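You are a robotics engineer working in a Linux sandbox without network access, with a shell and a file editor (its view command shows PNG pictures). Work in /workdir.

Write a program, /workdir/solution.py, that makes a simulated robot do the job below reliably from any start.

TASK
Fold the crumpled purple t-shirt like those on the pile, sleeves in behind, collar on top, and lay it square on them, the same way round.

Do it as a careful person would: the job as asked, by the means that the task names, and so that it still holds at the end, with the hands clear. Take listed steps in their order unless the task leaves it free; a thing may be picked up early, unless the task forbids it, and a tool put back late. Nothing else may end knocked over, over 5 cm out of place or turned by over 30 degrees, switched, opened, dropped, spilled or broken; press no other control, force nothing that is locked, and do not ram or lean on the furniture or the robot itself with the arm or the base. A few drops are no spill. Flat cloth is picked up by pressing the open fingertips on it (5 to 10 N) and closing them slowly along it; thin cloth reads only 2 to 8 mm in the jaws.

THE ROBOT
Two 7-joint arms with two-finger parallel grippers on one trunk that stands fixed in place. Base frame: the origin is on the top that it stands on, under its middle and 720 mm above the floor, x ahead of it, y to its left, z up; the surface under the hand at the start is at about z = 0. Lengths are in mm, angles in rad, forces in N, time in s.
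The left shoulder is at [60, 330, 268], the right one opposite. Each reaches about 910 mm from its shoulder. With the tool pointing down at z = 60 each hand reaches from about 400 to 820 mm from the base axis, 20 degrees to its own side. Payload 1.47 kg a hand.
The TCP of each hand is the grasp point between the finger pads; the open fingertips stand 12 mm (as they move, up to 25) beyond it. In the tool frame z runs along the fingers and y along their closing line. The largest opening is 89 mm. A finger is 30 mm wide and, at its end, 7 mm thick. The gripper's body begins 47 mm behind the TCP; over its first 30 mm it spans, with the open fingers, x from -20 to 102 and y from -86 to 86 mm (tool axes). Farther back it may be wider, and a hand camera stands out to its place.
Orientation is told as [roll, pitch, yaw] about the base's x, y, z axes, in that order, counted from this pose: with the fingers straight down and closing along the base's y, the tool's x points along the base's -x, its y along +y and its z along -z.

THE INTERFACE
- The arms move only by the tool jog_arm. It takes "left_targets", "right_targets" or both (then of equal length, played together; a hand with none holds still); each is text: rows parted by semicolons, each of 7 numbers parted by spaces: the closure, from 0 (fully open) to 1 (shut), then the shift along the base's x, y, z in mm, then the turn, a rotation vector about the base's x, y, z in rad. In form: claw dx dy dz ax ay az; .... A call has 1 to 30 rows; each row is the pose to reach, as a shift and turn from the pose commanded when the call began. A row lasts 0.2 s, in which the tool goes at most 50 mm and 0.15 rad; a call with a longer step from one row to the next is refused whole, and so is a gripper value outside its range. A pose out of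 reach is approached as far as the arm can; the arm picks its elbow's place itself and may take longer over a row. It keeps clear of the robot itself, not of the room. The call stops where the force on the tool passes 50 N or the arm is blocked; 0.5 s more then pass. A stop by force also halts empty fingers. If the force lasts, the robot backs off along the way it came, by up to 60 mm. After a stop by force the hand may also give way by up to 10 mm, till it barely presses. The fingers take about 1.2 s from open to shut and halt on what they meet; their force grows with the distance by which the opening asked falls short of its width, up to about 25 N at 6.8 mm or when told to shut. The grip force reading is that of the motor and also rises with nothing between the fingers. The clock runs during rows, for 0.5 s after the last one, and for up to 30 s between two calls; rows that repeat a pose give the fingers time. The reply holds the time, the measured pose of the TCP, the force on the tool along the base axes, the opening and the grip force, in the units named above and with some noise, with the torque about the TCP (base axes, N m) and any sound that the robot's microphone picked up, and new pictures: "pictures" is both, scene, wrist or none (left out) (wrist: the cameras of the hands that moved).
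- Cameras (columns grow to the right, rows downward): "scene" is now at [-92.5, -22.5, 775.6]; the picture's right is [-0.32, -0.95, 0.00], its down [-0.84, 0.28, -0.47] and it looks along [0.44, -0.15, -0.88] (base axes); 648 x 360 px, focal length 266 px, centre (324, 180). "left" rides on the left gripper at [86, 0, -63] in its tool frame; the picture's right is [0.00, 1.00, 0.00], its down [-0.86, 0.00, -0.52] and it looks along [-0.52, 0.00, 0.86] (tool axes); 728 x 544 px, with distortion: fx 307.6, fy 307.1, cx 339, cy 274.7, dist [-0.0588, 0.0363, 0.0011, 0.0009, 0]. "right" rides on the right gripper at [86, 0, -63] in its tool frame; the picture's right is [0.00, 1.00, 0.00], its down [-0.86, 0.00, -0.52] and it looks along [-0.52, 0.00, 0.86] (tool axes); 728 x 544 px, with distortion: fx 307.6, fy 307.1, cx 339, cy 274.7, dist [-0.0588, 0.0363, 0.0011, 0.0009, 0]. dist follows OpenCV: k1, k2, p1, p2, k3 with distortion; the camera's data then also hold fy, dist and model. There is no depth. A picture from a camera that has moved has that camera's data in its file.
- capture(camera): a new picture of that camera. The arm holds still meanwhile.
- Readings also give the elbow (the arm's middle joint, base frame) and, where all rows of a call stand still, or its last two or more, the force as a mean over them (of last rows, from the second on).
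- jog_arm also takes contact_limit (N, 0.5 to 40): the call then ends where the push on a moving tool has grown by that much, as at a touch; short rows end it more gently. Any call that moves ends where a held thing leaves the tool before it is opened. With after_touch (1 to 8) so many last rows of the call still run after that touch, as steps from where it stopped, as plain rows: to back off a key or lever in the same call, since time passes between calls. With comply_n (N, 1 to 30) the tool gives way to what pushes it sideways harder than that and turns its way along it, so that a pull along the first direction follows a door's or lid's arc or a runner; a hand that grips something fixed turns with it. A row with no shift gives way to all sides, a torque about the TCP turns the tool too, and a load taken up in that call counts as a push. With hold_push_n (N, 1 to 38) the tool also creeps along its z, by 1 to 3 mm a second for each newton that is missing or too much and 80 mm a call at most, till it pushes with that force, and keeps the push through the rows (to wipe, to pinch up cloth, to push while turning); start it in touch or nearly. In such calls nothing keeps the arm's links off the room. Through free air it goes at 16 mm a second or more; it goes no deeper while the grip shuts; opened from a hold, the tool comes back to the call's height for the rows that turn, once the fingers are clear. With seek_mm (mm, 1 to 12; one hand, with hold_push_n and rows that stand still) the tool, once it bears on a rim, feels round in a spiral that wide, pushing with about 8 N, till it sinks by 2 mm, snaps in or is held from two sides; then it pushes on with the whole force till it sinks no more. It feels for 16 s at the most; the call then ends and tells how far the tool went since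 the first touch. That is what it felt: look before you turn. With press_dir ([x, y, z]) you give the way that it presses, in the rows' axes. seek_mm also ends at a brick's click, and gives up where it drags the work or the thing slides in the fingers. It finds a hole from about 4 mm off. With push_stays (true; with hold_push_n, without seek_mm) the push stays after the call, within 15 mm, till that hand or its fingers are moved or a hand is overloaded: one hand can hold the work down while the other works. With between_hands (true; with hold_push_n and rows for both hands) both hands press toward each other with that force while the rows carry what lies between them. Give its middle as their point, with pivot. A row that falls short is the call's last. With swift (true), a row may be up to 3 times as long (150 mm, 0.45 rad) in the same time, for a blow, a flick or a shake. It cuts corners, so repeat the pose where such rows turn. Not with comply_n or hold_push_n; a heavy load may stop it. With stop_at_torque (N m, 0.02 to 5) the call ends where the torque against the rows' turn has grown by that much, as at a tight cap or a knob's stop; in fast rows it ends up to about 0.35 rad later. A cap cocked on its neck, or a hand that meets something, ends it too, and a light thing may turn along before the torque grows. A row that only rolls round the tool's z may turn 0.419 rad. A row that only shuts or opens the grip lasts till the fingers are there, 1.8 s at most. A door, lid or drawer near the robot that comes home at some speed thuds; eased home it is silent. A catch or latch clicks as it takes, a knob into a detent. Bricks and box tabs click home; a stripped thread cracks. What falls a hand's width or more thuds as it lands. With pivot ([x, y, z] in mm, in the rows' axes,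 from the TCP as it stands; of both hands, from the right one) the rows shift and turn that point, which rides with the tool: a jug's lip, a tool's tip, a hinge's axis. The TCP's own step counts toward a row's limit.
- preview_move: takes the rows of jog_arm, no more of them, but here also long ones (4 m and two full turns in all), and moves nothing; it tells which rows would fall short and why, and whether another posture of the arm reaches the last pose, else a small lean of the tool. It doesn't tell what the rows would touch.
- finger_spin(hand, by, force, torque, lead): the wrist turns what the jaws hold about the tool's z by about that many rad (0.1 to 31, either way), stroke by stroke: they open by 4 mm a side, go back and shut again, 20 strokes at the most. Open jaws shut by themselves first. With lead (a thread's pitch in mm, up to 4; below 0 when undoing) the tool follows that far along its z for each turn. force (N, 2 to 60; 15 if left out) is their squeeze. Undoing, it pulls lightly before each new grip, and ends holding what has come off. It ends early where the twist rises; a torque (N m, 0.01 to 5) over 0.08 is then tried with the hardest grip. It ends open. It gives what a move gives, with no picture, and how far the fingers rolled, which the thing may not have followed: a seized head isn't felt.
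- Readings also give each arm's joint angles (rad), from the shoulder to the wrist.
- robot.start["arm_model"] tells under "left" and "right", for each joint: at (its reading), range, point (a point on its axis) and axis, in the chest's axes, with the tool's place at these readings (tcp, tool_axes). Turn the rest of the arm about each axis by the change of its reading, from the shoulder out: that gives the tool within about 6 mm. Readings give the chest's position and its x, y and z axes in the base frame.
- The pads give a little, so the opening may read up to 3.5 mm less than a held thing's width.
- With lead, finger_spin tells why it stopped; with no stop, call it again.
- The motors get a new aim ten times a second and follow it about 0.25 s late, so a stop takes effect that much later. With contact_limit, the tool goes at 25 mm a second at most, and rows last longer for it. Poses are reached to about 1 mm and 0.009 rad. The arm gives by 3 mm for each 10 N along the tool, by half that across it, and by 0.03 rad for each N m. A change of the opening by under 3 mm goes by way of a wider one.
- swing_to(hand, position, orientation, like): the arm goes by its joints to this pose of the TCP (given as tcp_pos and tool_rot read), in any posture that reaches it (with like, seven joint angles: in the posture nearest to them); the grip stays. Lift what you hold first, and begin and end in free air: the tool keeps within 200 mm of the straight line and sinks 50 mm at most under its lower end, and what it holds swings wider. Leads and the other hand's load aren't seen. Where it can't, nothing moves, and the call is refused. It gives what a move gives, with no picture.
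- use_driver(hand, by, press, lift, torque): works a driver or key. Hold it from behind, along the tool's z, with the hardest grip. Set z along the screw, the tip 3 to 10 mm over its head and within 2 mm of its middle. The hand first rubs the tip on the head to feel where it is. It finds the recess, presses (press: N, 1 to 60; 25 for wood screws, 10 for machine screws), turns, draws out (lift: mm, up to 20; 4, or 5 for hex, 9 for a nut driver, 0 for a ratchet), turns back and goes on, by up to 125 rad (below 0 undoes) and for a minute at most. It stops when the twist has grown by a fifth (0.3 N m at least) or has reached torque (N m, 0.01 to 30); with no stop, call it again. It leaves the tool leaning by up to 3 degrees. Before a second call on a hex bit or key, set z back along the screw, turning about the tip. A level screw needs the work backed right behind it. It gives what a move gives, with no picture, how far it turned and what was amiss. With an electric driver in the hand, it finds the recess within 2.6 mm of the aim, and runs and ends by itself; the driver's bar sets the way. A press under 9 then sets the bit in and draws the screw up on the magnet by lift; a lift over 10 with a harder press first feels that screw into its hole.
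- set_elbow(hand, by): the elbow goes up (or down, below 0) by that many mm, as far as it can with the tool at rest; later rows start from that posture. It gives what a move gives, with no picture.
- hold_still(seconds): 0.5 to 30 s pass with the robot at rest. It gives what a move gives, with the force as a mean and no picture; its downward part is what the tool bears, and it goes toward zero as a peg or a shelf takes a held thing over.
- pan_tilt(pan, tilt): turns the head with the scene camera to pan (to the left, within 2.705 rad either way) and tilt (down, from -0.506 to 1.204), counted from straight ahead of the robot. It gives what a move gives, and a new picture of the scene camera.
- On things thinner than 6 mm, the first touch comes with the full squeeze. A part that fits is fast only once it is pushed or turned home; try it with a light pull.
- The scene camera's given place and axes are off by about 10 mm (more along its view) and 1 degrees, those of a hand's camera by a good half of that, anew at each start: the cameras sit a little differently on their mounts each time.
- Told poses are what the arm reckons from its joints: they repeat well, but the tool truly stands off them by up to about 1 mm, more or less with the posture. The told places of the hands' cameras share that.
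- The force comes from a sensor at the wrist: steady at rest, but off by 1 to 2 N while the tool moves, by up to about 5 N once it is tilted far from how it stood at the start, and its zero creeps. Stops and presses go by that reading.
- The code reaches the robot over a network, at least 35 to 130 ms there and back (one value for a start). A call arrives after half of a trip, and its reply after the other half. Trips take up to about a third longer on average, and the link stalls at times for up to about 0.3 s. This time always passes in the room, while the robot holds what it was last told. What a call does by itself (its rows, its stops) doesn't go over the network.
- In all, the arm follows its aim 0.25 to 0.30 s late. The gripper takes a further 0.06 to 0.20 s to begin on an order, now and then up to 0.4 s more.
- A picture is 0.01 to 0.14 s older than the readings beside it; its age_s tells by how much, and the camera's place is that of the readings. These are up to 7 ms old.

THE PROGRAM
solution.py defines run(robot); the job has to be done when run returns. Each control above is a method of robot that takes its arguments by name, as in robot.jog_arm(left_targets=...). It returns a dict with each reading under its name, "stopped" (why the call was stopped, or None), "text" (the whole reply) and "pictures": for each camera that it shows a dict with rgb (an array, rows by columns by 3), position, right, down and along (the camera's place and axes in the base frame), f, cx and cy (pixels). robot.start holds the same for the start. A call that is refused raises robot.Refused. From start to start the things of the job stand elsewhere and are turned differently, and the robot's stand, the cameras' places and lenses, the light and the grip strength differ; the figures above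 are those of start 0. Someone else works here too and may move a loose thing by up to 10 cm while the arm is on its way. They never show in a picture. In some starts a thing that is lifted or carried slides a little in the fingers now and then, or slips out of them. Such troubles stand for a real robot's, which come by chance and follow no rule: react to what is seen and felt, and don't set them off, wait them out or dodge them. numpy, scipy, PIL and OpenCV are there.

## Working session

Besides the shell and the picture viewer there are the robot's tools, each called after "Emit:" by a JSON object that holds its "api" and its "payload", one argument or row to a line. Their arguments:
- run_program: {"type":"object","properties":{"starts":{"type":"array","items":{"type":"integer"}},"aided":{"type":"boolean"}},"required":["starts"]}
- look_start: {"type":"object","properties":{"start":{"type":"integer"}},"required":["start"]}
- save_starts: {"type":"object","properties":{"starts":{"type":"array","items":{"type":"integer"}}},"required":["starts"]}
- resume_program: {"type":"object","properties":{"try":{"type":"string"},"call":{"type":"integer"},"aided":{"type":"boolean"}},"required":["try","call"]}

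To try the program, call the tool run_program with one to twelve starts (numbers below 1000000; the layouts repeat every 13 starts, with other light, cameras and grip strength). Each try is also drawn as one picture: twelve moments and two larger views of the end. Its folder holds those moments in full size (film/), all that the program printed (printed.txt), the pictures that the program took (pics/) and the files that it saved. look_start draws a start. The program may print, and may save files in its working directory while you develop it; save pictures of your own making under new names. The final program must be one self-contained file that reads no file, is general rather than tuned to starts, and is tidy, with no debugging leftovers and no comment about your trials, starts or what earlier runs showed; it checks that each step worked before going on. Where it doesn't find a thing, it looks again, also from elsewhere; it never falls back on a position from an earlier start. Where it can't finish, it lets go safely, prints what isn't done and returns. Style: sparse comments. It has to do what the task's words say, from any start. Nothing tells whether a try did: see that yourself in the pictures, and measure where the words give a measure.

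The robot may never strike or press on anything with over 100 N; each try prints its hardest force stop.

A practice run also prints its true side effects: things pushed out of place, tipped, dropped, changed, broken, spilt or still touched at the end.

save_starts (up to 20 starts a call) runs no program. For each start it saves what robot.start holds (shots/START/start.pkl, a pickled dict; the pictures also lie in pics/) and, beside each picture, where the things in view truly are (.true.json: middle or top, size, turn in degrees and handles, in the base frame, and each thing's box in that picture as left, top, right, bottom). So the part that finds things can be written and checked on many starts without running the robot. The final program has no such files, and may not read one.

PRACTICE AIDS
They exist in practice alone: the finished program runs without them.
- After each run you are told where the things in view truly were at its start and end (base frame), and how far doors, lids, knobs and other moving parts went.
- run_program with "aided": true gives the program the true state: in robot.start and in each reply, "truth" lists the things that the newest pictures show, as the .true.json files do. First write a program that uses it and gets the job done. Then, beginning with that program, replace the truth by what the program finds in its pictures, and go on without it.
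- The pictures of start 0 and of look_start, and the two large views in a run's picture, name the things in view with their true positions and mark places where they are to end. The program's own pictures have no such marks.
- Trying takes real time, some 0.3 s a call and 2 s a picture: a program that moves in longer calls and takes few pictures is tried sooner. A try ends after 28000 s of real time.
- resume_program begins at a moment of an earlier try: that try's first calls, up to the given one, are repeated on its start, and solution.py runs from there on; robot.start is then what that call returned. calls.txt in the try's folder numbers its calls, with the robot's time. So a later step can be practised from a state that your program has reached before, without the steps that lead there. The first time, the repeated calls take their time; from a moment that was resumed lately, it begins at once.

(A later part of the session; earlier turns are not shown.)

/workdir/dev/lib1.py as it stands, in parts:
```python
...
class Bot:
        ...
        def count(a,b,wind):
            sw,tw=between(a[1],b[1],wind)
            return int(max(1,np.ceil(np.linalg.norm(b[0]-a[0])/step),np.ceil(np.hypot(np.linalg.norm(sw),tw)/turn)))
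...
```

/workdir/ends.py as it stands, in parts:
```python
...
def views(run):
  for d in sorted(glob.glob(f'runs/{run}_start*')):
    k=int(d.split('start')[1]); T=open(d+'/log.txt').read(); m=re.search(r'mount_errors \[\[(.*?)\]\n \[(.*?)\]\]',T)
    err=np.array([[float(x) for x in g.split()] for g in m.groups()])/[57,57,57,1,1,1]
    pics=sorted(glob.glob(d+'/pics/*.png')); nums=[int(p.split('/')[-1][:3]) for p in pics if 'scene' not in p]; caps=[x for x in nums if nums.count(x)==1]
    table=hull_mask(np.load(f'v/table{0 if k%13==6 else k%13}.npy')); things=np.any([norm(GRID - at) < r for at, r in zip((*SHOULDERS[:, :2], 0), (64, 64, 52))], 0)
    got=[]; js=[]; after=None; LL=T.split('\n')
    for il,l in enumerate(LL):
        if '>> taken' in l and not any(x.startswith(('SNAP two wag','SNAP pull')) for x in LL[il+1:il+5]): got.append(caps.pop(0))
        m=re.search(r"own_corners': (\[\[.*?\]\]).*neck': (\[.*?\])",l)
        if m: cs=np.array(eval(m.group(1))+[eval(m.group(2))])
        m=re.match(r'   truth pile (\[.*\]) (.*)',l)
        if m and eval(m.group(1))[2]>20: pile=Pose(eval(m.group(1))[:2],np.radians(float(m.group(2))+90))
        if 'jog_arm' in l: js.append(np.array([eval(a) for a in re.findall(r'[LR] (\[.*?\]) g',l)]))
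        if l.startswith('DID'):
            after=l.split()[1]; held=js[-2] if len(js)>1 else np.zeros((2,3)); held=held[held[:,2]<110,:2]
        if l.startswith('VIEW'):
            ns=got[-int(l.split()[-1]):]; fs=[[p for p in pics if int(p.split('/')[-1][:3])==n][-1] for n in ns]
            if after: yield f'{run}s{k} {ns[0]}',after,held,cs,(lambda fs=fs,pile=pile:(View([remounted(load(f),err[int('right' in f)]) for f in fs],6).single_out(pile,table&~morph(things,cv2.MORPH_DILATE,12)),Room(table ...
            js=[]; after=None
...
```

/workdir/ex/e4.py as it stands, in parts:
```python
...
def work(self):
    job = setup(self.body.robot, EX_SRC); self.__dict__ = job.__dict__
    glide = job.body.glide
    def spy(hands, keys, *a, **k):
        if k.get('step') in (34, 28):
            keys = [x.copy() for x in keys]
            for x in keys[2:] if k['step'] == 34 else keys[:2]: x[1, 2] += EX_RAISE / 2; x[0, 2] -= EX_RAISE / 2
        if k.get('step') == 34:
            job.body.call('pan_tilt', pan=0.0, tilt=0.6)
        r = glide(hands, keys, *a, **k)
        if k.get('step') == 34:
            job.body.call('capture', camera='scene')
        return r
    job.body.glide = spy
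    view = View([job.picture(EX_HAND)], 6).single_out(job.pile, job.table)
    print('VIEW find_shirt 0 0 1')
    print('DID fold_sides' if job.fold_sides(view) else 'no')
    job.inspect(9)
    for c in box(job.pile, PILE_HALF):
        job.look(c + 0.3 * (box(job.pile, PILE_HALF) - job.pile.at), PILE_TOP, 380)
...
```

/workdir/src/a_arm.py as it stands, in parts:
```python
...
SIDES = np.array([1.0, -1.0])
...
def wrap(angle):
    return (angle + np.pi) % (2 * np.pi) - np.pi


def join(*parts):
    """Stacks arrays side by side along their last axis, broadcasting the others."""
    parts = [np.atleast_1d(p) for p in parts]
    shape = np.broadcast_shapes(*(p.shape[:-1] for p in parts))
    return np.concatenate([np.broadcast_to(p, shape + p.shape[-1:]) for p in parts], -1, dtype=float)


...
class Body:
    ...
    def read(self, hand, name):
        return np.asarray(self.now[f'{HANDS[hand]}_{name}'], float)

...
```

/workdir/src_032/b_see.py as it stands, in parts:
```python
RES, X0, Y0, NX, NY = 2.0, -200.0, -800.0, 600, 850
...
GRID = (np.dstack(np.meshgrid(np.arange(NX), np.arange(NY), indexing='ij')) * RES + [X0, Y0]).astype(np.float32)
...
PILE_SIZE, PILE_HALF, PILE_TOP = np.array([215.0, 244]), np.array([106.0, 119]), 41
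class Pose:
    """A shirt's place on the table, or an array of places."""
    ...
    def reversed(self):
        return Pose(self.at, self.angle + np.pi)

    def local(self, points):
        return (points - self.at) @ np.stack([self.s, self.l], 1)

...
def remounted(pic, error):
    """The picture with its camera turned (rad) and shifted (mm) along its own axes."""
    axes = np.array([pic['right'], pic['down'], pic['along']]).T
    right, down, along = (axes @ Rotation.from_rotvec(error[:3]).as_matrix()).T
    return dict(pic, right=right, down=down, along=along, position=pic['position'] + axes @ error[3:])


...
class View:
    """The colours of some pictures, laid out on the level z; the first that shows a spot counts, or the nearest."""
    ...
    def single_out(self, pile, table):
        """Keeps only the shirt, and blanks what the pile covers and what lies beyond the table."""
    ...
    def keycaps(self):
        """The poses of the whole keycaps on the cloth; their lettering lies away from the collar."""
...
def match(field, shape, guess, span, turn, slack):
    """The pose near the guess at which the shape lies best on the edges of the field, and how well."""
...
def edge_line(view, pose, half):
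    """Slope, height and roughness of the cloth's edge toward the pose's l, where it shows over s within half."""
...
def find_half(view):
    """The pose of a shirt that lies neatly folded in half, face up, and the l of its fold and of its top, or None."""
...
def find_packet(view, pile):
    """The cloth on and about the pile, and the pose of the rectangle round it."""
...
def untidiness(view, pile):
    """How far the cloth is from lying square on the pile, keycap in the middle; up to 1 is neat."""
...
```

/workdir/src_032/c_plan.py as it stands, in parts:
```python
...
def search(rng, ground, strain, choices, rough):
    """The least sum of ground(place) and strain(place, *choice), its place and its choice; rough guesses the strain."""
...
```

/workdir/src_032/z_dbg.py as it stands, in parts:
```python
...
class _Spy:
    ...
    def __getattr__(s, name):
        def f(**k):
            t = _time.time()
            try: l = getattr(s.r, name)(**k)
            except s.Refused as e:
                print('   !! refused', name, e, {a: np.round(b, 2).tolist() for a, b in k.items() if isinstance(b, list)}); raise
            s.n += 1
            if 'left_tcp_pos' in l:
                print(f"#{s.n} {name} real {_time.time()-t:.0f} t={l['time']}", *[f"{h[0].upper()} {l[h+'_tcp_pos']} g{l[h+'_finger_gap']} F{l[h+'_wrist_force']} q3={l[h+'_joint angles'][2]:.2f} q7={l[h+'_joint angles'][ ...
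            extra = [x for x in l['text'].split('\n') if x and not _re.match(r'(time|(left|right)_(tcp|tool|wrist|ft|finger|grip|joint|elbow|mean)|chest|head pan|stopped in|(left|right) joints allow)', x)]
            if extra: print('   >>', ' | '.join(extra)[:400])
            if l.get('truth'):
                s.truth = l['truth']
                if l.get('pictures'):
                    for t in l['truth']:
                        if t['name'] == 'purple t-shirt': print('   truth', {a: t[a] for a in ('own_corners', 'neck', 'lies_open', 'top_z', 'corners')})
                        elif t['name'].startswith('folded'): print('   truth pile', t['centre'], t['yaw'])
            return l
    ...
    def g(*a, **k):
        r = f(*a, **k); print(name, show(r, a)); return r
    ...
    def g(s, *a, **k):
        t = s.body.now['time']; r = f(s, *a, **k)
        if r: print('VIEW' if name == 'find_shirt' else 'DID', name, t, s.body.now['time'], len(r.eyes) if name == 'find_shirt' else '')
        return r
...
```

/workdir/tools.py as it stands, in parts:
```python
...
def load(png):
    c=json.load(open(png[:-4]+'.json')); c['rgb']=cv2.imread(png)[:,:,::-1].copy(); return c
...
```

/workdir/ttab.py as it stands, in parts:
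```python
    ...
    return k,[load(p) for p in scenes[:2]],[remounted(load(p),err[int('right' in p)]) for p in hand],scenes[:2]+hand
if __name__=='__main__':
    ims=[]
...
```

View /workdir/v/a.png

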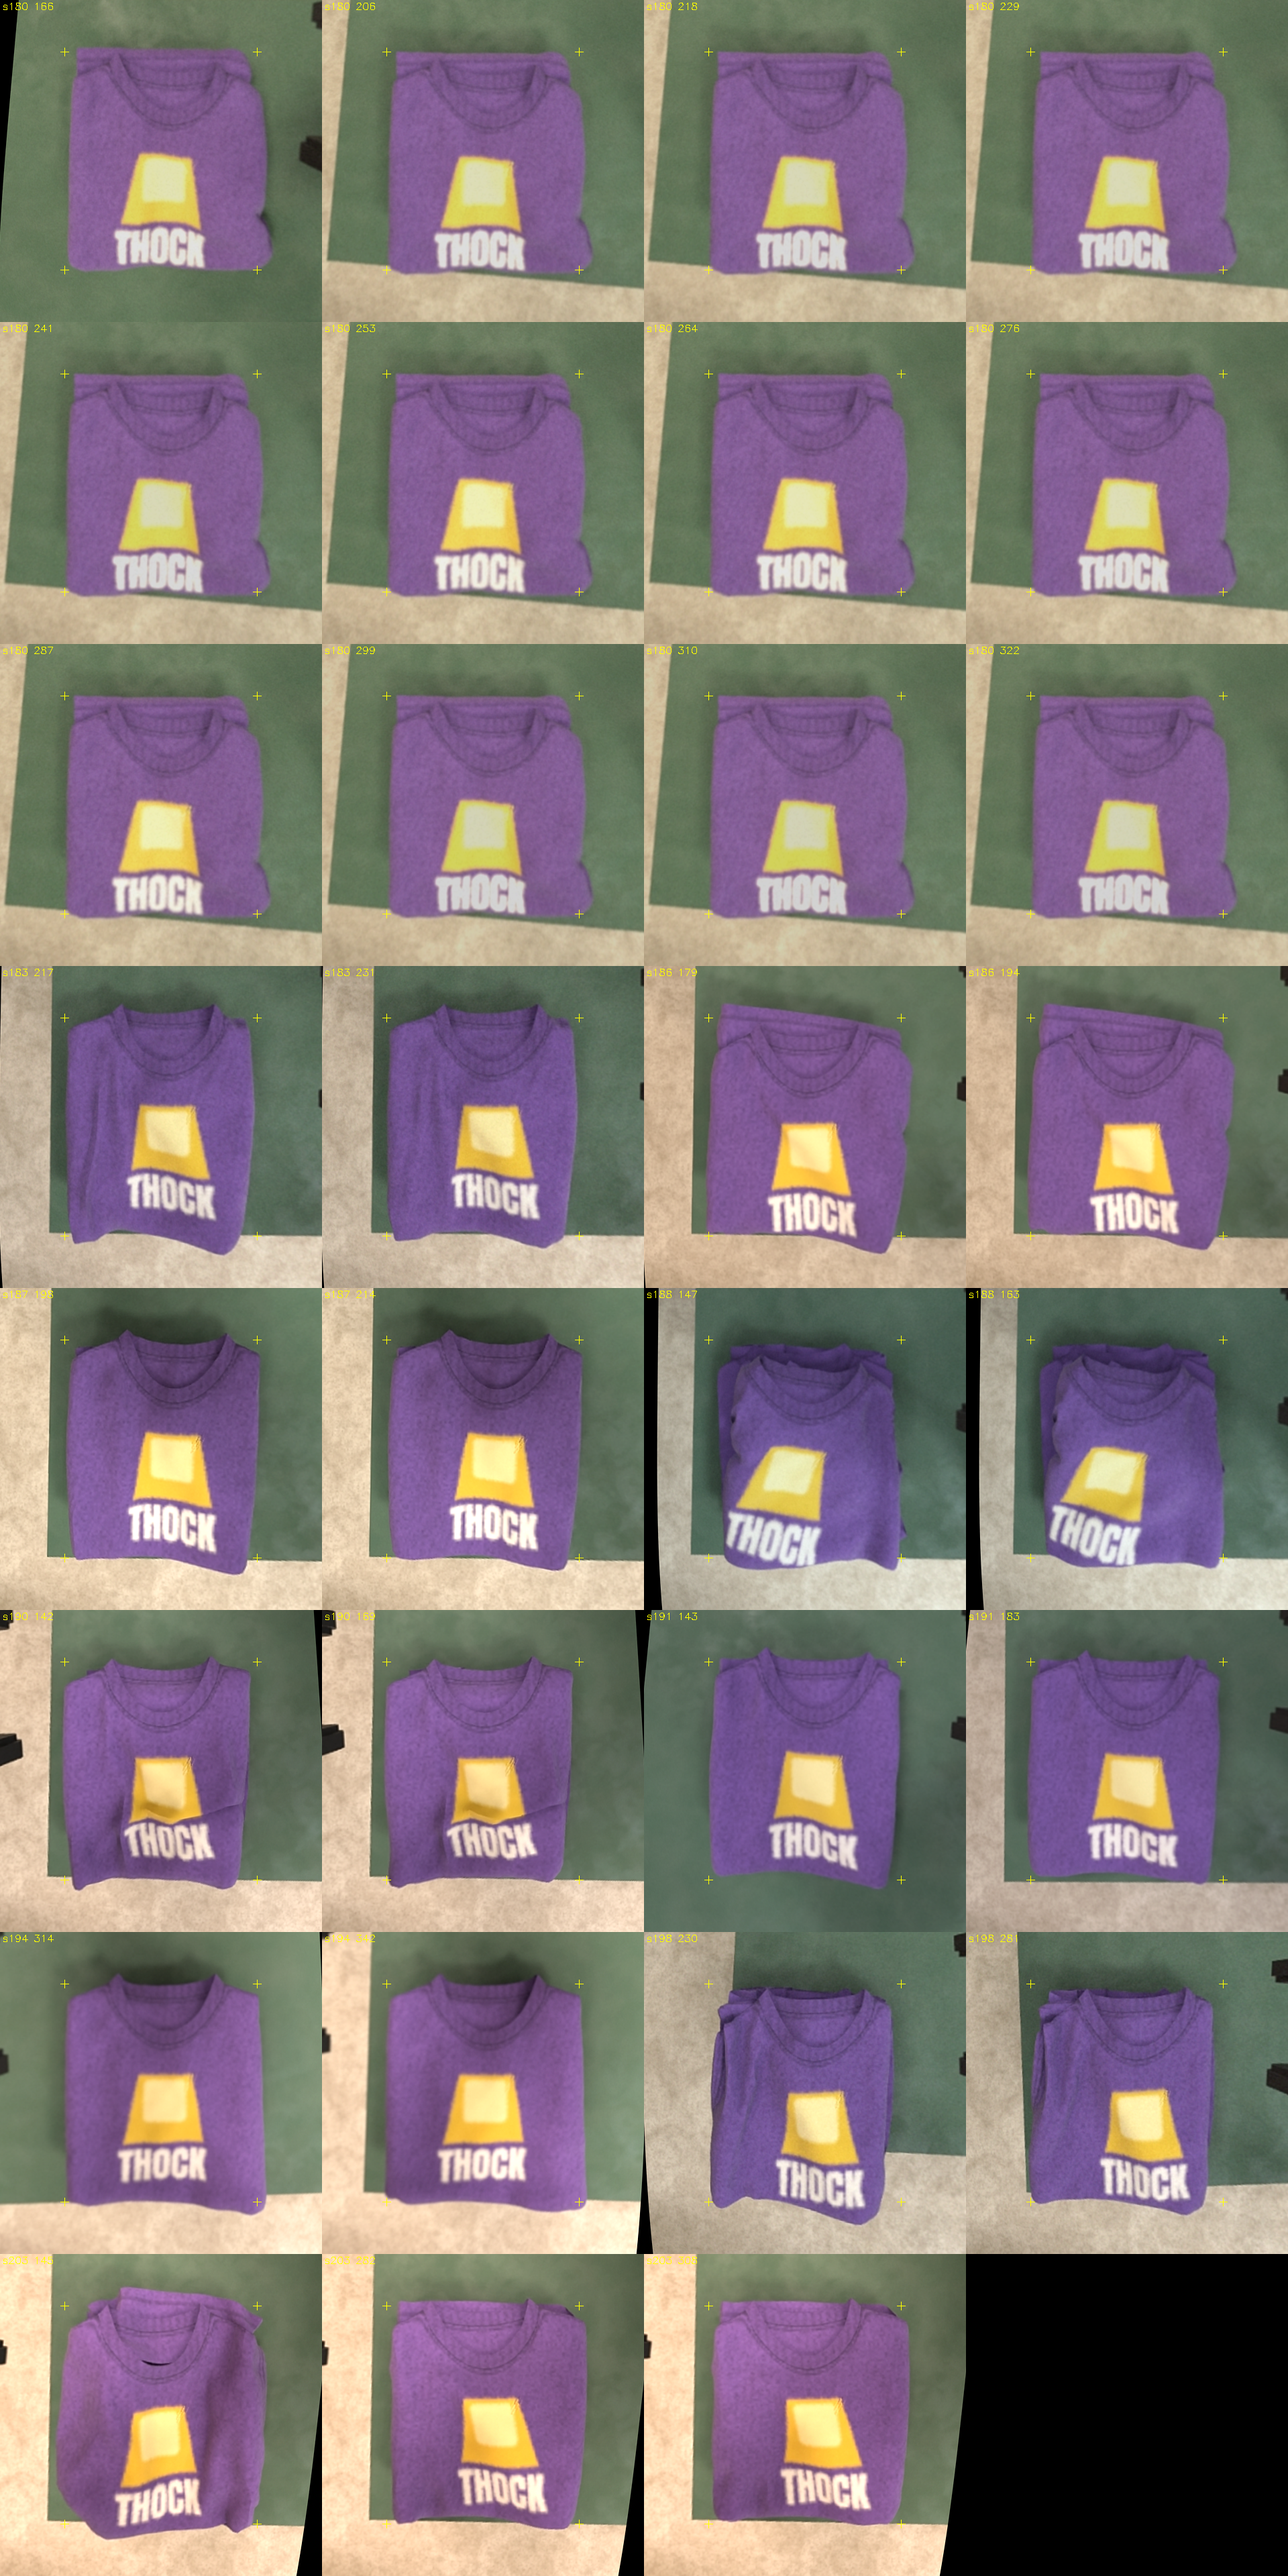

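```bash
cd /workdir; cat sides2.py; python sides2.py 029; cat fin.py
```

```text
import glob,re,sys,numpy as np
for d in sorted(glob.glob('runs/0*_start*')):
    if d[5:8]<(sys.argv[1] if len(sys.argv)>1 else '016'): continue
    try: L=open(d+'/log.txt').read().split('\n')
    except: continue
    for i,l in enumerate(L):
        if l.startswith('side '):
            half=[x for x in L[:i] if x.startswith('half')][-1].split()[1:]
            tr=[x for x in L[:i] if 'own_corners' in x]
            e=[j for j in range(i,len(L)) if L[j].startswith(('DID','VIEW'))]
            if not e or 'fold_sides' not in L[e[0]]: continue
            js=[x for x in L[i:e[0]] if 'jog_arm' in x]
            P=[re.findall(r'[LR] (\[.*?\]) g(\S+) F(\[.*?\]) q3=(\S+)',j) for j in js]
            P=[p for p in P if float(p[0][1])<15 and float(p[1][1])<15]
            p=np.array([eval(x[0])[:2] for x in P[0]]); c=0
            if tr: c=int(np.argmin(np.linalg.norm(p-eval(tr[-1].strip()[6:])['neck'][:2],axis=1)))
            ins=[x for x in L[i:] if x.startswith('inspect')]
            sp=[round(float(np.linalg.norm(np.subtract(eval(q[0][0]),eval(q[1][0]))))) for q in P]
            F=np.array([eval(x[2]) for x in P[1]]); u=np.subtract(eval(P[1][0][0]),eval(P[1][1][0])); u/=np.linalg.norm(u)
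            print(d[5:].replace('_start','s').ljust(8),f'L{int(d.split("start")[1])%13:<2}',np.round([float(x) for x in half[:3]]),'LR'[c],'collar',*[q[c][1] for q in P],'fold',*[q[1-c][1] for q in P],sp,'pull %.1f'%((F[1]-F[0])@u/2),np.round([float(x) for x in re.findall(r'-?\d+\.\d*',re.sub(r'\[\[.*|\[\(.*','',ins[0]))]) if ins else '')
031s169  L0  [-238.    8.    1.] R collar 7.3 6.8 6.8 6.8 fold 5.9 5.7 5.7 5.7 [180, 188, 188, 183] pull 1.6 [-116. -123.  110.  133.]
031s171  L2  [-246.    9.    2.] R collar 7.3 6.9 6.9 fold 4.3 4.3 4.3 [183, 189, 187] pull 1.9 [-110. -126.  104.  133.]
031s172  L3  [-240.   13.    3.] R collar 7.3 6.7 6.7 fold 7.3 6.7 6.7 [178, 180, 182] pull -0.1 [-113. -126.  109.  125.]
031s174  L5  [-242.    3.    1.] L collar 7.1 6.7 6.7 6.7 fold 7.6 6.7 6.7 7.1 [180, 175, 175, 187] pull 0.9 [-114. -124.  110.  124.]
031s175  L6  [-233.   15.    2.] R collar 6.1 5.7 5.7 5.7 fold 6.3 5.7 5.7 5.7 [175, 182, 182, 180] pull 2.4 [-116. -123.  112.  131.]
031s176  L7  [-242.    2.    1.] R collar 6.8 6.5 6.5 fold 6.5 6.5 6.5 [181, 181, 181] pull 0.6 [-114. -120.  111.  132.]
031s177  L8  [-250.    8.    4.] R collar 4.4 4.0 4.0 fold 7.2 6.8 6.4 [188, 188, 188] pull -0.1 [-113. -131.  105.  138.]
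031s178  L9  [-243.   11.    3.] R collar 7.1 6.7 6.7 fold 7.1 6.7 6.7 [180, 186, 184] pull 0.6 [-107. -128.  111.  131.]
031s179  L10 [-243.   -0.    4.] R collar 7.6 7.3 7.3 fold 6.4 5.9 5.9 [183, 184, 184] pull 0.7 [-109. -116.  107.  125.]
031s181  L12 [-250.    4.    3.] L collar 4.7 4.4 4.4 4.4 fold 6.8 6.5 6.5 6.5 [185, 180, 179, 196] pull 0.4 [-105. -178.  104.  135.]
031s181  L12 [-244.    5.    5.] L collar 6.8 6.5 6.5 6.5 fold 6.8 6.8 6.5 6.5 [181, 173, 174, 192] pull 1.3 [-107. -128.  106.  128.]
031s185  L3  [-238.   -1.    1.] R collar 6.4 6.0 6.0 fold 6.4 5.2 5.6 [176, 178, 179] pull 0.0 [-108. -119.  115.  132.]
031s192  L10 [-241.    9.    2.] R collar 4.8 4.0 4.0 fold 7.6 6.4 6.4 [179, 184, 182] pull 0.1 [-123. -175.   97.  120.]
031s192  L10 [-254.    2.    7.] R collar 6.0 4.8 4.8 4.8 fold 5.2 4.8 4.8 4.8 [179, 189, 189, 192] pull 1.3 [-110. -148.   98.  120.]
032s180  L11 [-233.   18.    1.] R collar 5.9 5.9 5.9 fold 5.9 5.0 5.0 [173, 175, 173] pull 0.1 [-106. -122.  120.  124.]
032s183  L1  [-249.    8.    3.] R collar 6.8 6.8 6.8 fold 6.8 6.4 6.4 [184, 194, 185] pull 0.8 [-109. -128.  101.  135.]
032s186  L4  [-231.   16.    1.] R collar 6.7 6.4 6.4 fold 7.0 7.0 7.0 [168, 186, 180] pull 2.0 [-110. -127.  116.  134.]
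032s187  L5  [-244.    8.    1.] L collar 7.2 7.2 7.2 7.2 fold 6.8 6.5 6.5 6.8 [181, 178, 177, 191] pull 0.9 [-108. -123.  105.  131.]
032s188  L6  [-230.   21.    4.] R collar 5.9 4.0 4.0 4.0 fold 7.9 7.7 7.7 7.7 [135, 148, 148, 143] pull 2.8 [-100. -126.  114.  114.]
032s190  L8  [-242.    7.    7.] R collar 6.3 6.1 6.3 fold 7.1 6.7 6.3 [164, 164, 164] pull 0.0 [-110. -125.   97.  128.]
032s191  L9  [-242.    9.    2.] R collar 8.0 7.1 7.7 fold 5.6 5.6 5.6 [179, 185, 183] pull 0.5 [-108. -124.  103.  130.]
032s194  L12 [-249.    7.    2.] L collar 7.6 7.2 7.2 7.2 fold 6.8 6.4 6.4 6.4 [182, 176, 175, 192] pull 1.2 [-109. -129.  116.  131.]
032s198  L3  [-242.    5.    2.] R collar 7.6 6.4 6.4 6.8 fold 6.8 6.0 6.0 6.4 [170, 182, 182, 184] pull 1.1 [-107. -131.   96.  116.]
032s203  L8  [-239.   12.    2.] R collar 6.8 6.8 6.8 fold 7.5 6.1 5.1 [181, 178, 181] pull 0.0 [-117. -136.  113.  138.]
032s203  L8  [-235.   10.    3.] R collar 7.1 6.8 6.8 fold 5.1 4.8 4.8 [174, 176, 175] pull 0.6 [-105. -124.  113.  126.]
import sys,re,glob,json
from tools import *
# fin.py out run starts: the last pictures of the packet on the pile, in the pile's frame
out,run=sys.argv[1],sys.argv[2]; ims=[]
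for k in sys.argv[3].split(','):
    d=f'runs/{run}_start{k}'; T=open(d+'/log.txt').read(); m=re.search(r'mount_errors \[\[(.*?)\]\n \[(.*?)\]\]',T)
    err=np.array([[float(x) for x in g.split()] for g in m.groups()])/[57,57,57,1,1,1]
    exec(''.join(open(f'src/{n}.py').read() for n in ('a_arm','b_see')))
    pics=sorted(glob.glob(d+'/pics/*.png')); nums=[int(p.split('/')[-1][:3]) for p in pics if 'scene' not in p]; caps=[x for x in nums if nums.count(x)==1]
    for l in T.split('\n'):
        if '>> taken' in l: n=caps.pop(0)
        m=re.match(r'   truth pile (\[.*\]) (.*)',l)
        if m and eval(m.group(1))[2]>20: pile=(*eval(m.group(1))[:2],float(m.group(2)))
        if l.startswith('inspect'):
            f=[p for p in pics if int(p.split('/')[-1][:3])==n][-1]; pic=remounted(load(f),err[int('right' in f)])
            P=Pose(pile[:2],np.radians(pile[2]+90)); r=0.75; u=np.arange(-180,180,r); S,L=np.meshgrid(u,-u)
            uv=project(pic,join(P(S,L),55).astype(np.float32)); im=cv2.remap(pic['rgb'],uv,None,cv2.INTER_CUBIC)[:,:,::-1].copy()
            im=np.clip(im*(150/np.median(im[140:340,140:340].max(2))),0,255).astype(np.uint8)
            for sx in (-1,1):
                for sy in (-1,1): cv2.drawMarker(im,(int((180+sx*107.5)/r),int((180+sy*122)/r)),(0,255,255),0,12)
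            cv2.putText(im,f's{k} {n}',(3,14),0,0.5,(0,255,255),1); ims.append(im)
cv2.imwrite(out,grid(ims,min(4,len(ims)))); print(len(ims))
```

```bash
cd /workdir; cat > tins.py <<'E'
import sys,re,glob,json,pickle
from tools import *
exec(''.join(open(f'src/{n}.py').read() for n in ('a_arm','b_see')))
def packets(runs):
  for d in sorted(d for r in runs for d in glob.glob(f'runs/{r}_start*')):
    T=open(d+'/log.txt').read(); m=re.search(r'mount_errors \[\[(.*?)\]\n \[(.*?)\]\]',T)
    err=np.array([[float(x) for x in g.split()] for g in m.groups()])/[57,57,57,1,1,1]
    pics=sorted(glob.glob(d+'/pics/*.png')); nums=[int(p.split('/')[-1][:3]) for p in pics if 'scene' not in p]; caps=[x for x in nums if nums.count(x)==1]
    got=[]; cnt=0
    for l in T.split('\n'):
        if '>> taken' in l: got.append(caps.pop(0))
        m=re.match(r'   truth pile (\[.*\]) (.*)',l)
        if m and eval(m.group(1))[2]>20: pile=Pose(eval(m.group(1))[:2],np.radians(float(m.group(2))+90))
        if 'own_corners' in l: tr=eval(l.strip()[6:])
        if l.startswith('DID fold_sides'): cnt=2
        if l.startswith('inspect') and cnt:
            cnt-=1
            fs=[[p for p in pics if int(p.split('/')[-1][:3])==n][-1] for n in got[-2:]]
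            yield d[5:].replace('_start','s')+f' {got[-1]}',[remounted(load(f),err[int('right' in f)]) for f in fs],pile,tr,cnt
if __name__=='__main__':
  _p=print
  for name,pics,pile,tr,cnt in packets(sys.argv[1:]):
    if cnt==0: continue
    v=View(pics,PILE_TOP+14,mosaic=True); v.cloth,pose=find_packet(v,pile)
    print=lambda *a:0
    u=untidiness(v,pile); C=pile.local(np.array(tr['corners'])[:,:2])
    _p(name.ljust(12),'u %.2f'%u,[(*pile.local(k.at).round().astype(int).tolist(),round(float(wrap(k.angle-pile.angle)),2)) for k in v.keycaps()],'true',C.min(0).round(),C.max(0).round(),'N',pile.local(np.array(tr['neck'][:2])).round(),tr['top_z'],tr['lies_open'])
E
python tins.py 026 029 031 032
```

```text
026s101 173  u 0.79 [(4, -23, 0.06)] true [-106. -115.] [106. 132.] N [ -9. 110.] 85.0 0.29
026s114 158  u 0.85 [(10, -14, 0.21)] true [-117. -116.] [101. 121.] N [-13. 117.] 84.0 0.3
026s168 203  u 0.69 [(6, -22, 0.03)] true [-104. -126.] [ 93. 112.] N [ 14. 120.] 87.0 0.27
026s28 156   u 0.57 [(3, -24, -0.04)] true [-111. -126.] [ 96. 110.] N [ 15. 117.] 85.0 0.28
026s35 140   u 0.48 [(5, -22, 0.04)] true [-103. -119.] [ 97. 111.] N [  6. 116.] 84.0 0.27
026s57 150   u 0.46 [(5, -22, 0.05)] true [-105. -115.] [ 78. 125.] N [ 11. 109.] 90.0 0.28
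026s73 141   u 0.65 [(6, -17, 0.1)] true [-100. -115.] [ 99. 115.] N [ -1. 121.] 86.0 0.29
026s81 181   u 0.67 [(0, -23, 0.07)] true [-111. -119.] [ 86. 112.] N [ -3. 123.] 82.0 0.28
026s86 136   u 0.42 [(5, -16, 0.11)] true [-114. -116.] [ 93. 108.] N [  1. 116.] 92.0 0.27Traceback (most recent call last):
  File "/workdir/tins.py", line 22, in <module>
    for name,pics,pile,tr,cnt in packets(sys.argv[1:]):
                                 ~~~~~~~^^^^^^^^^^^^^^
  File "/workdir/tins.py", line 11, in packets
    if '>> taken' in l: got.append(caps.pop(0))
                                   ~~~~~~~~^^^
IndexError: pop from empty list
```

```bash
cd /workdir; python pinches.py v/a.png 032 188,198,203,031:177,031:181,031:192,190 fold_sides 290 1.25 x
```

```text
10
```

View /workdir/v/a.png

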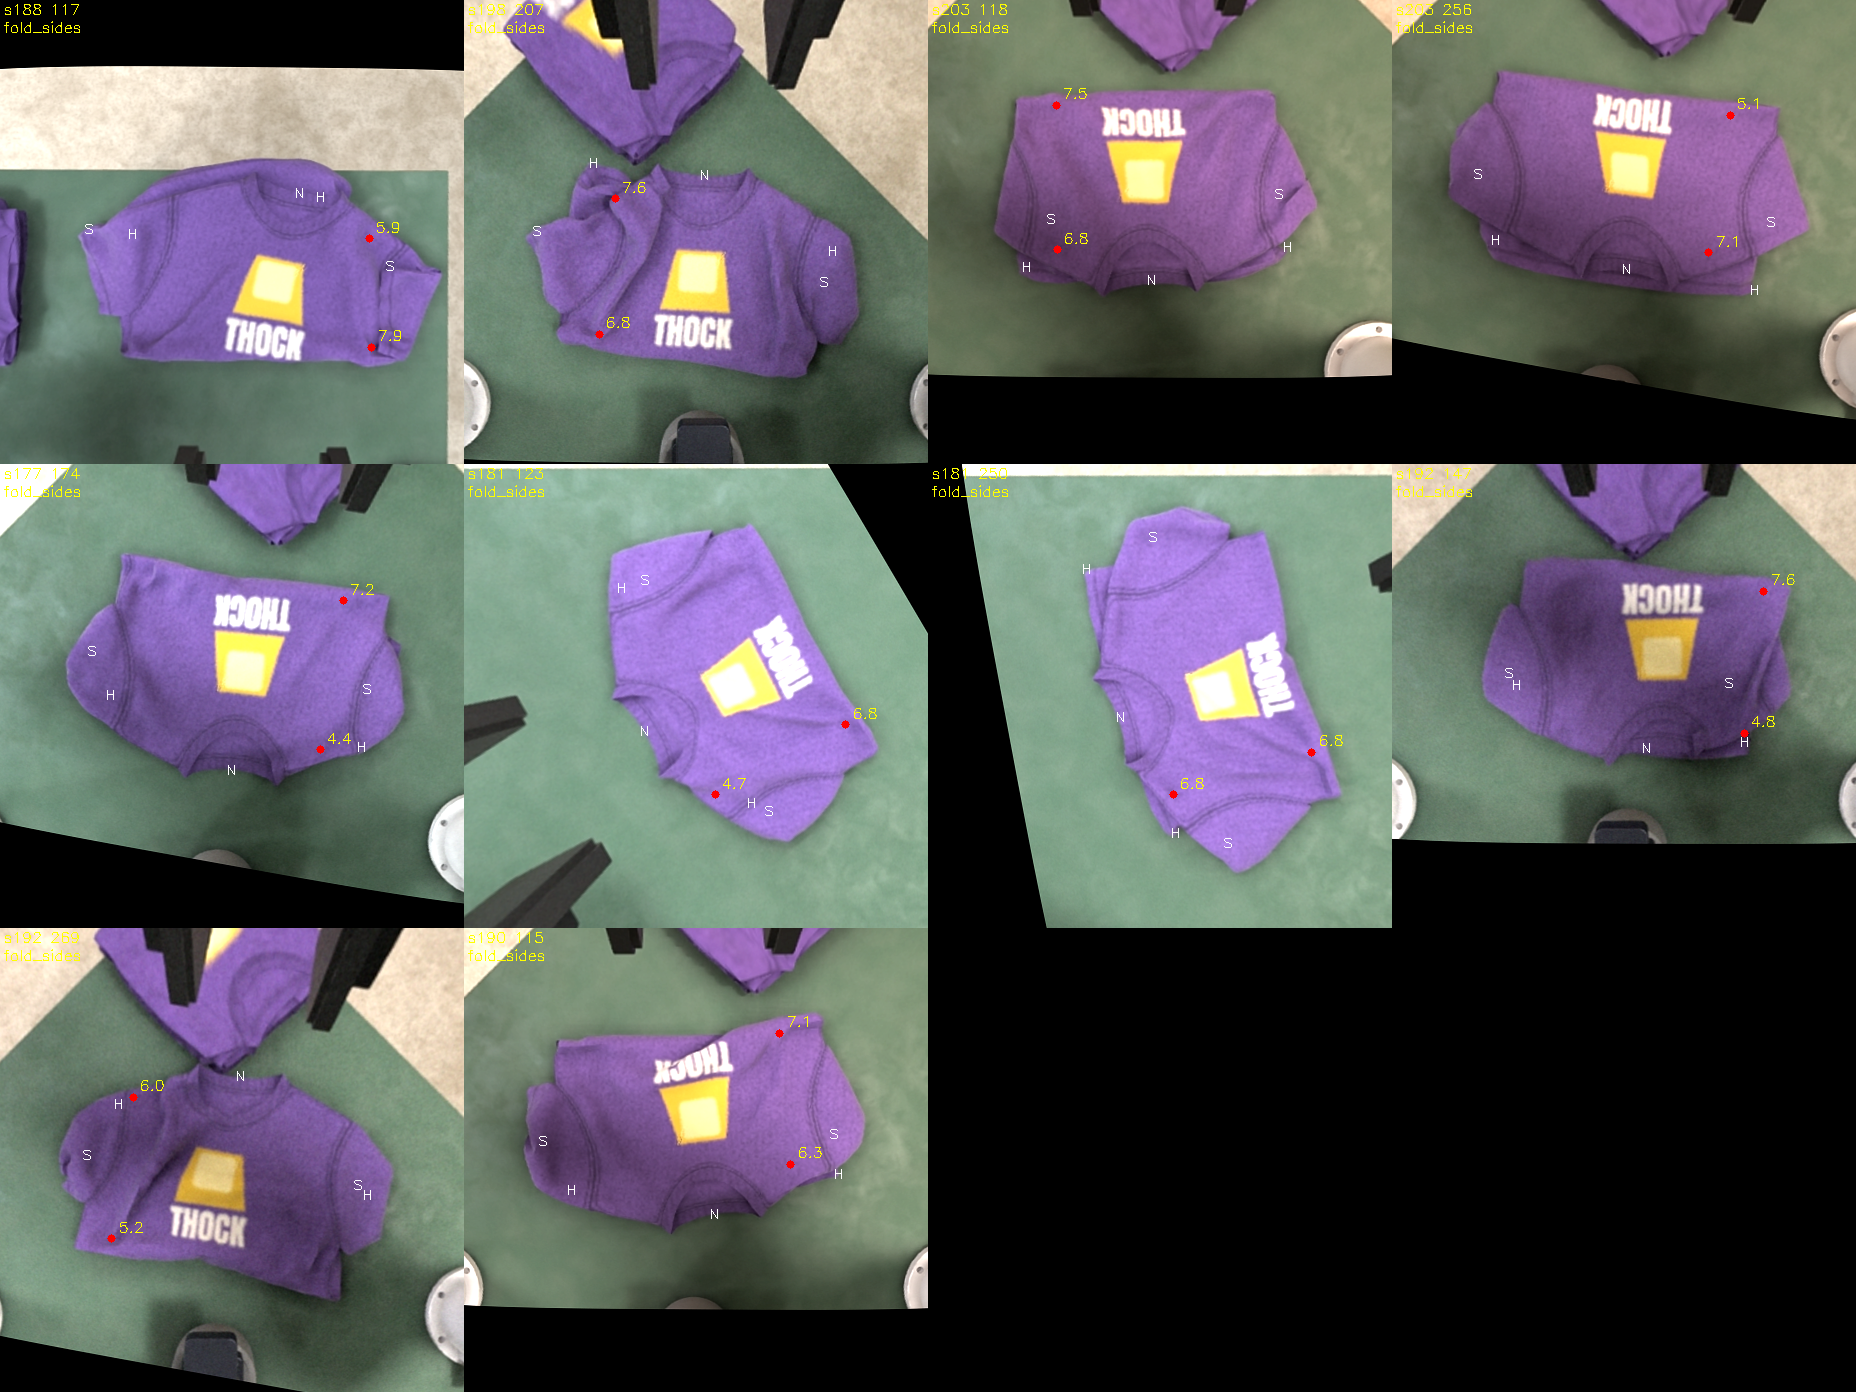

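```bash
cd /workdir; python - <<'E'
s=open('tins.py').read()
s=s.replace("""    for l in T.split('\\n'):
        if '>> taken' in l: got""","""    LL=T.split('\\n')
    for il,l in enumerate(LL):
        if l.startswith('VIEW'): vf=[[p for p in pics if int(p.split('/')[-1][:3])==n][-1] for n in got[-int(l.split()[-1]):]]; vp=pile
        if '>> taken' in l and not any(x.startswith(('SNAP two wag','SNAP pull')) for x in LL[il+1:il+5]): got""")
s=s.replace("pile,tr,cnt\n","pile,tr,cnt,[remounted(load(f),err[int('right' in f)]) for f in vf],vp\n")
s=s.replace("name,pics,pile,tr,cnt in","name,pics,pile,tr,cnt,vpics,vp in")
s=s.replace("    u=untidiness","""    hv=View(vpics,6).single_out(vp,np.ones((NX,NY),bool)); h=find_half(hv); hs=None
    if h:
        P,fold,top=h; s_,l_=P.local(GRID[hv.cloth]).T; hs=np.round([fold,top,*[l_[np.abs(s_-k*110)<4].max() for k in SIDES],100*wrap(P.angle-hv.keycaps()[0].angle),edge_line(hv,P.reversed(),140)[2]]).astype(int)
    u=untidiness""").replace("tr['lies_open'])","tr['lies_open'],hs)")
open('tins.py','w').write(s)
E
python tins.py 021 026 029 031 032
```

```text
021s39 146   u 0.52 [(-1, -26, -0.05)] true [ -92. -117.] [111. 126.] N [ 12. 109.] 76.0 0.29 [-236   15    3    8    0    2]
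021s40 138   u 0.53 [(-2, -30, -0.04)] true [ -85. -121.] [111. 123.] N [  6. 109.] 78.0 0.28 [-236   11    8    0    3    2]
021s44 148   u 0.68 [(2, -14, -0.05)] true [ -95. -120.] [ 87. 131.] N [ 17. 120.] 86.0 0.28 [-246   10   -7  -13    7    1]
021s46 159   u 0.56 [(-1, -11, -0.05)] true [-107. -122.] [109. 122.] N [ 12. 124.] 76.0 0.3 [-250    3   -7  -22    0    1]
021s47 201   u 0.97 [(7, -31, 0.14)] true [-128. -127.] [ 78. 118.] N [ -1. 102.] 78.0 0.28 [-236   11    0  -13  -15    2]
021s50 142   u 0.51 [(-4, -19, -0.01)] true [-105. -116.] [106. 120.] N [  2. 119.] 80.0 0.29 [-242    5    0   -1   -3    1]
021s51 149   u 1.21 [(-6, -16, -0.13)] true [ -99. -133.] [107. 124.] N [ 11. 117.] 85.0 0.3 [-251    9  -30  -17    8    1]
021s51 306   u 0.76 [(-13, -12, -0.19)] true [-103. -125.] [108. 124.] N [  7. 124.] 76.0 0.3 [-250    7  -23  -18   10    4]
021s60 178   u 1.83 [(10, -29, -0.06)] true [-120. -143.] [109.  91.] N [ 21. 102.] 84.0 0.28 [-242    7  -15  -30   -2    1]
021s68 177   u 0.59 [(3, -14, 0.08)] true [-108. -116.] [ 95. 117.] N [ -9. 119.] 86.0 0.28 [-246    4  -22  -31   -3    3]
026s101 173  u 0.79 [(4, -23, 0.06)] true [-106. -115.] [106. 132.] N [ -9. 110.] 85.0 0.29 [-233   10  -19  -22   -4    3]
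026s114 158  u 0.85 [(10, -14, 0.21)] true [-117. -116.] [101. 121.] N [-13. 117.] 84.0 0.3 [-243   10  -10  -10  -12    1]
026s168 203  u 0.69 [(6, -22, 0.03)] true [-104. -126.] [ 93. 112.] N [ 14. 120.] 87.0 0.27 [-244   10  -17  -10    1    2]
026s28 156   u 0.57 [(3, -24, -0.04)] true [-111. -126.] [ 96. 110.] N [ 15. 117.] 85.0 0.28 [-245   11   -9  -16    2    3]
026s35 140   u 0.48 [(5, -22, 0.04)] true [-103. -119.] [ 97. 111.] N [  6. 116.] 84.0 0.27 [-242   10  -11   -9   -4    1]
026s57 150   u 0.46 [(5, -22, 0.05)] true [-105. -115.] [ 78. 125.] N [ 11. 109.] 90.0 0.28 [-240   14    7  -15   -4    4]
026s73 141   u 0.65 [(6, -17, 0.1)] true [-100. -115.] [ 99. 115.] N [ -1. 121.] 86.0 0.29 [-244   11  -17  -13   -5    2]
026s81 181   u 0.67 [(0, -23, 0.07)] true [-111. -119.] [ 86. 112.] N [ -3. 123.] 82.0 0.28 [-251   10  -15  -19   -3    2]
026s86 136   u 0.42 [(5, -16, 0.11)] true [-114. -116.] [ 93. 108.] N [  1. 116.] 92.0 0.27 [-244    3  -15  -25    3    8]
031s169 186  u 0.68 [(-1, -15, -0.08)] true [ -90. -117.] [112. 133.] N [  8. 119.] 89.0 0.29 [-238    8    6    0    1    1]
031s171 132  u 0.61 [(10, -15, 0.06)] true [-101. -121.] [ 87. 124.] N [  8. 121.] 82.0 0.28 [-246    9  -11  -10   -1    2]
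031s172 218  u 0.64 [(8, -27, 0.16)] true [-108. -123.] [111. 105.] N [  0. 111.] 88.0 0.29 [-240   13   -8  -12   -8    2]
031s174 191  u 0.50 [(3, -21, 0.03)] true [-117. -126.] [100. 120.] N [  5. 107.] 74.0 0.3 None
031s175 146  u 0.64 [(0, -29, -0.04)] true [-108. -117.] [105. 128.] N [  7. 110.] 81.0 0.29 [-233   16   14   12   -3    2]
031s176 141  u 0.66 [(-2, -16, -0.02)] true [-108. -117.] [108. 131.] N [  8. 124.] 79.0 0.29 [-242    2   -2  -11   -2    1]
031s177 200  u 1.05 [(6, -12, 0.08)] true [-104. -129.] [103. 121.] N [  1. 123.] 78.0 0.3 [-251    9  -16  -31   -1    4]
031s178 204  u 0.68 [(14, -24, 0.17)] true [-103. -121.] [108. 117.] N [ -9. 112.] 87.0 0.28 [-242   11   -9   -5  -12    2]
031s179 197  u 0.49 [(10, -10, 0.11)] true [ -99. -113.] [111. 113.] N [  6. 119.] 87.0 0.27 [-243    0  -25  -25   -3    3]
031s181 158  u 2.94 [(17, -10, 0.06)] true [ -99. -179.] [ 84. 136.] N [ 23. 123.] 88.0 0.31 [-250    4  -19  -32   -3    3]
031s181 274  u 0.52 [(14, -18, 0.08)] true [ -97. -120.] [103. 107.] N [ 14. 117.] 95.0 0.28 [-244    5  -12  -13    0    6]
031s185 190  u 0.50 [(4, -18, 0.0)] true [ -94. -104.] [102. 131.] N [15. 95.] 87.0 0.29 [-238   -1   -4   -5    0    1]
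031s192 173  u 2.54 [(16, -24, 0.06)] true [-120. -177.] [ 80. 122.] N [ 29. 101.] 87.0 0.28 [-241    9   -6  -21  -12    2]
031s192 294  u 1.24 [(17, -32, -0.12)] true [-112. -144.] [ 95. 103.] N [ 40. 117.] 91.0 0.27 [-254    2  -19  -47   -7    8]
032s180 166  u 0.74 [(1, -31, -0.04)] true [ -97. -107.] [117. 127.] N [  5. 101.] 83.0 0.29 [-233   18   15   11    4    1]
032s183 217  u 0.84 [(7, -11, 0.07)] true [-107. -127.] [ 96. 119.] N [  7. 128.] 81.0 0.29 [-249    8  -21  -16    2    3]
032s186 179  u 0.90 [(6, -33, 0.07)] true [-104. -123.] [110. 137.] N [  4. 101.] 81.0 0.3 [-231   16   10   14   -7    1]
032s187 198  u 0.51 [(12, -20, 0.03)] true [ -96. -119.] [110. 114.] N [ 16. 119.] 86.0 0.28 [-244    8  -15  -12   -1    1]
032s188 147  u 1.00 [(-21, -28, -0.25)] true [ -80. -124.] [97. 92.] N [10. 89.] 92.0 0.22 [-230   21  -49   10   15    2]
032s190 142  u 0.52 [(2, -17, 0.13)] true [-109. -121.] [ 99. 109.] N [  1. 114.] 87.0 0.27 [-242    7  -19  -32    0    7]
032s191 143  u 0.66 [(9, -17, 0.03)] true [ -96. -113.] [ 93. 124.] N [ 12. 122.] 80.0 0.27 [-242    9   -4   -4   -2    1]
032s194 314  u 0.66 [(3, -18, -0.04)] true [-103. -124.] [109. 110.] N [  4. 121.] 76.0 0.3 [-249    7  -23  -17    3    2]
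032s198 230  u 0.56 [(14, -30, 0.06)] true [-100. -126.] [ 94. 114.] N [ 10. 105.] 84.0 0.25 [-242    5  -22  -19   -7    2]
032s203 145  u 1.20 [(-2, -31, -0.01)] true [-104. -117.] [111. 121.] N [ -9. 106.] 88.0 0.31 [-239   12   -5   -7   -1    2]
032s203 282  u 0.61 [(14, -18, 0.15)] true [ -99. -109.] [115. 124.] N [ -2. 113.] 80.0 0.28 [-235   10    6    6   -7    2]
```

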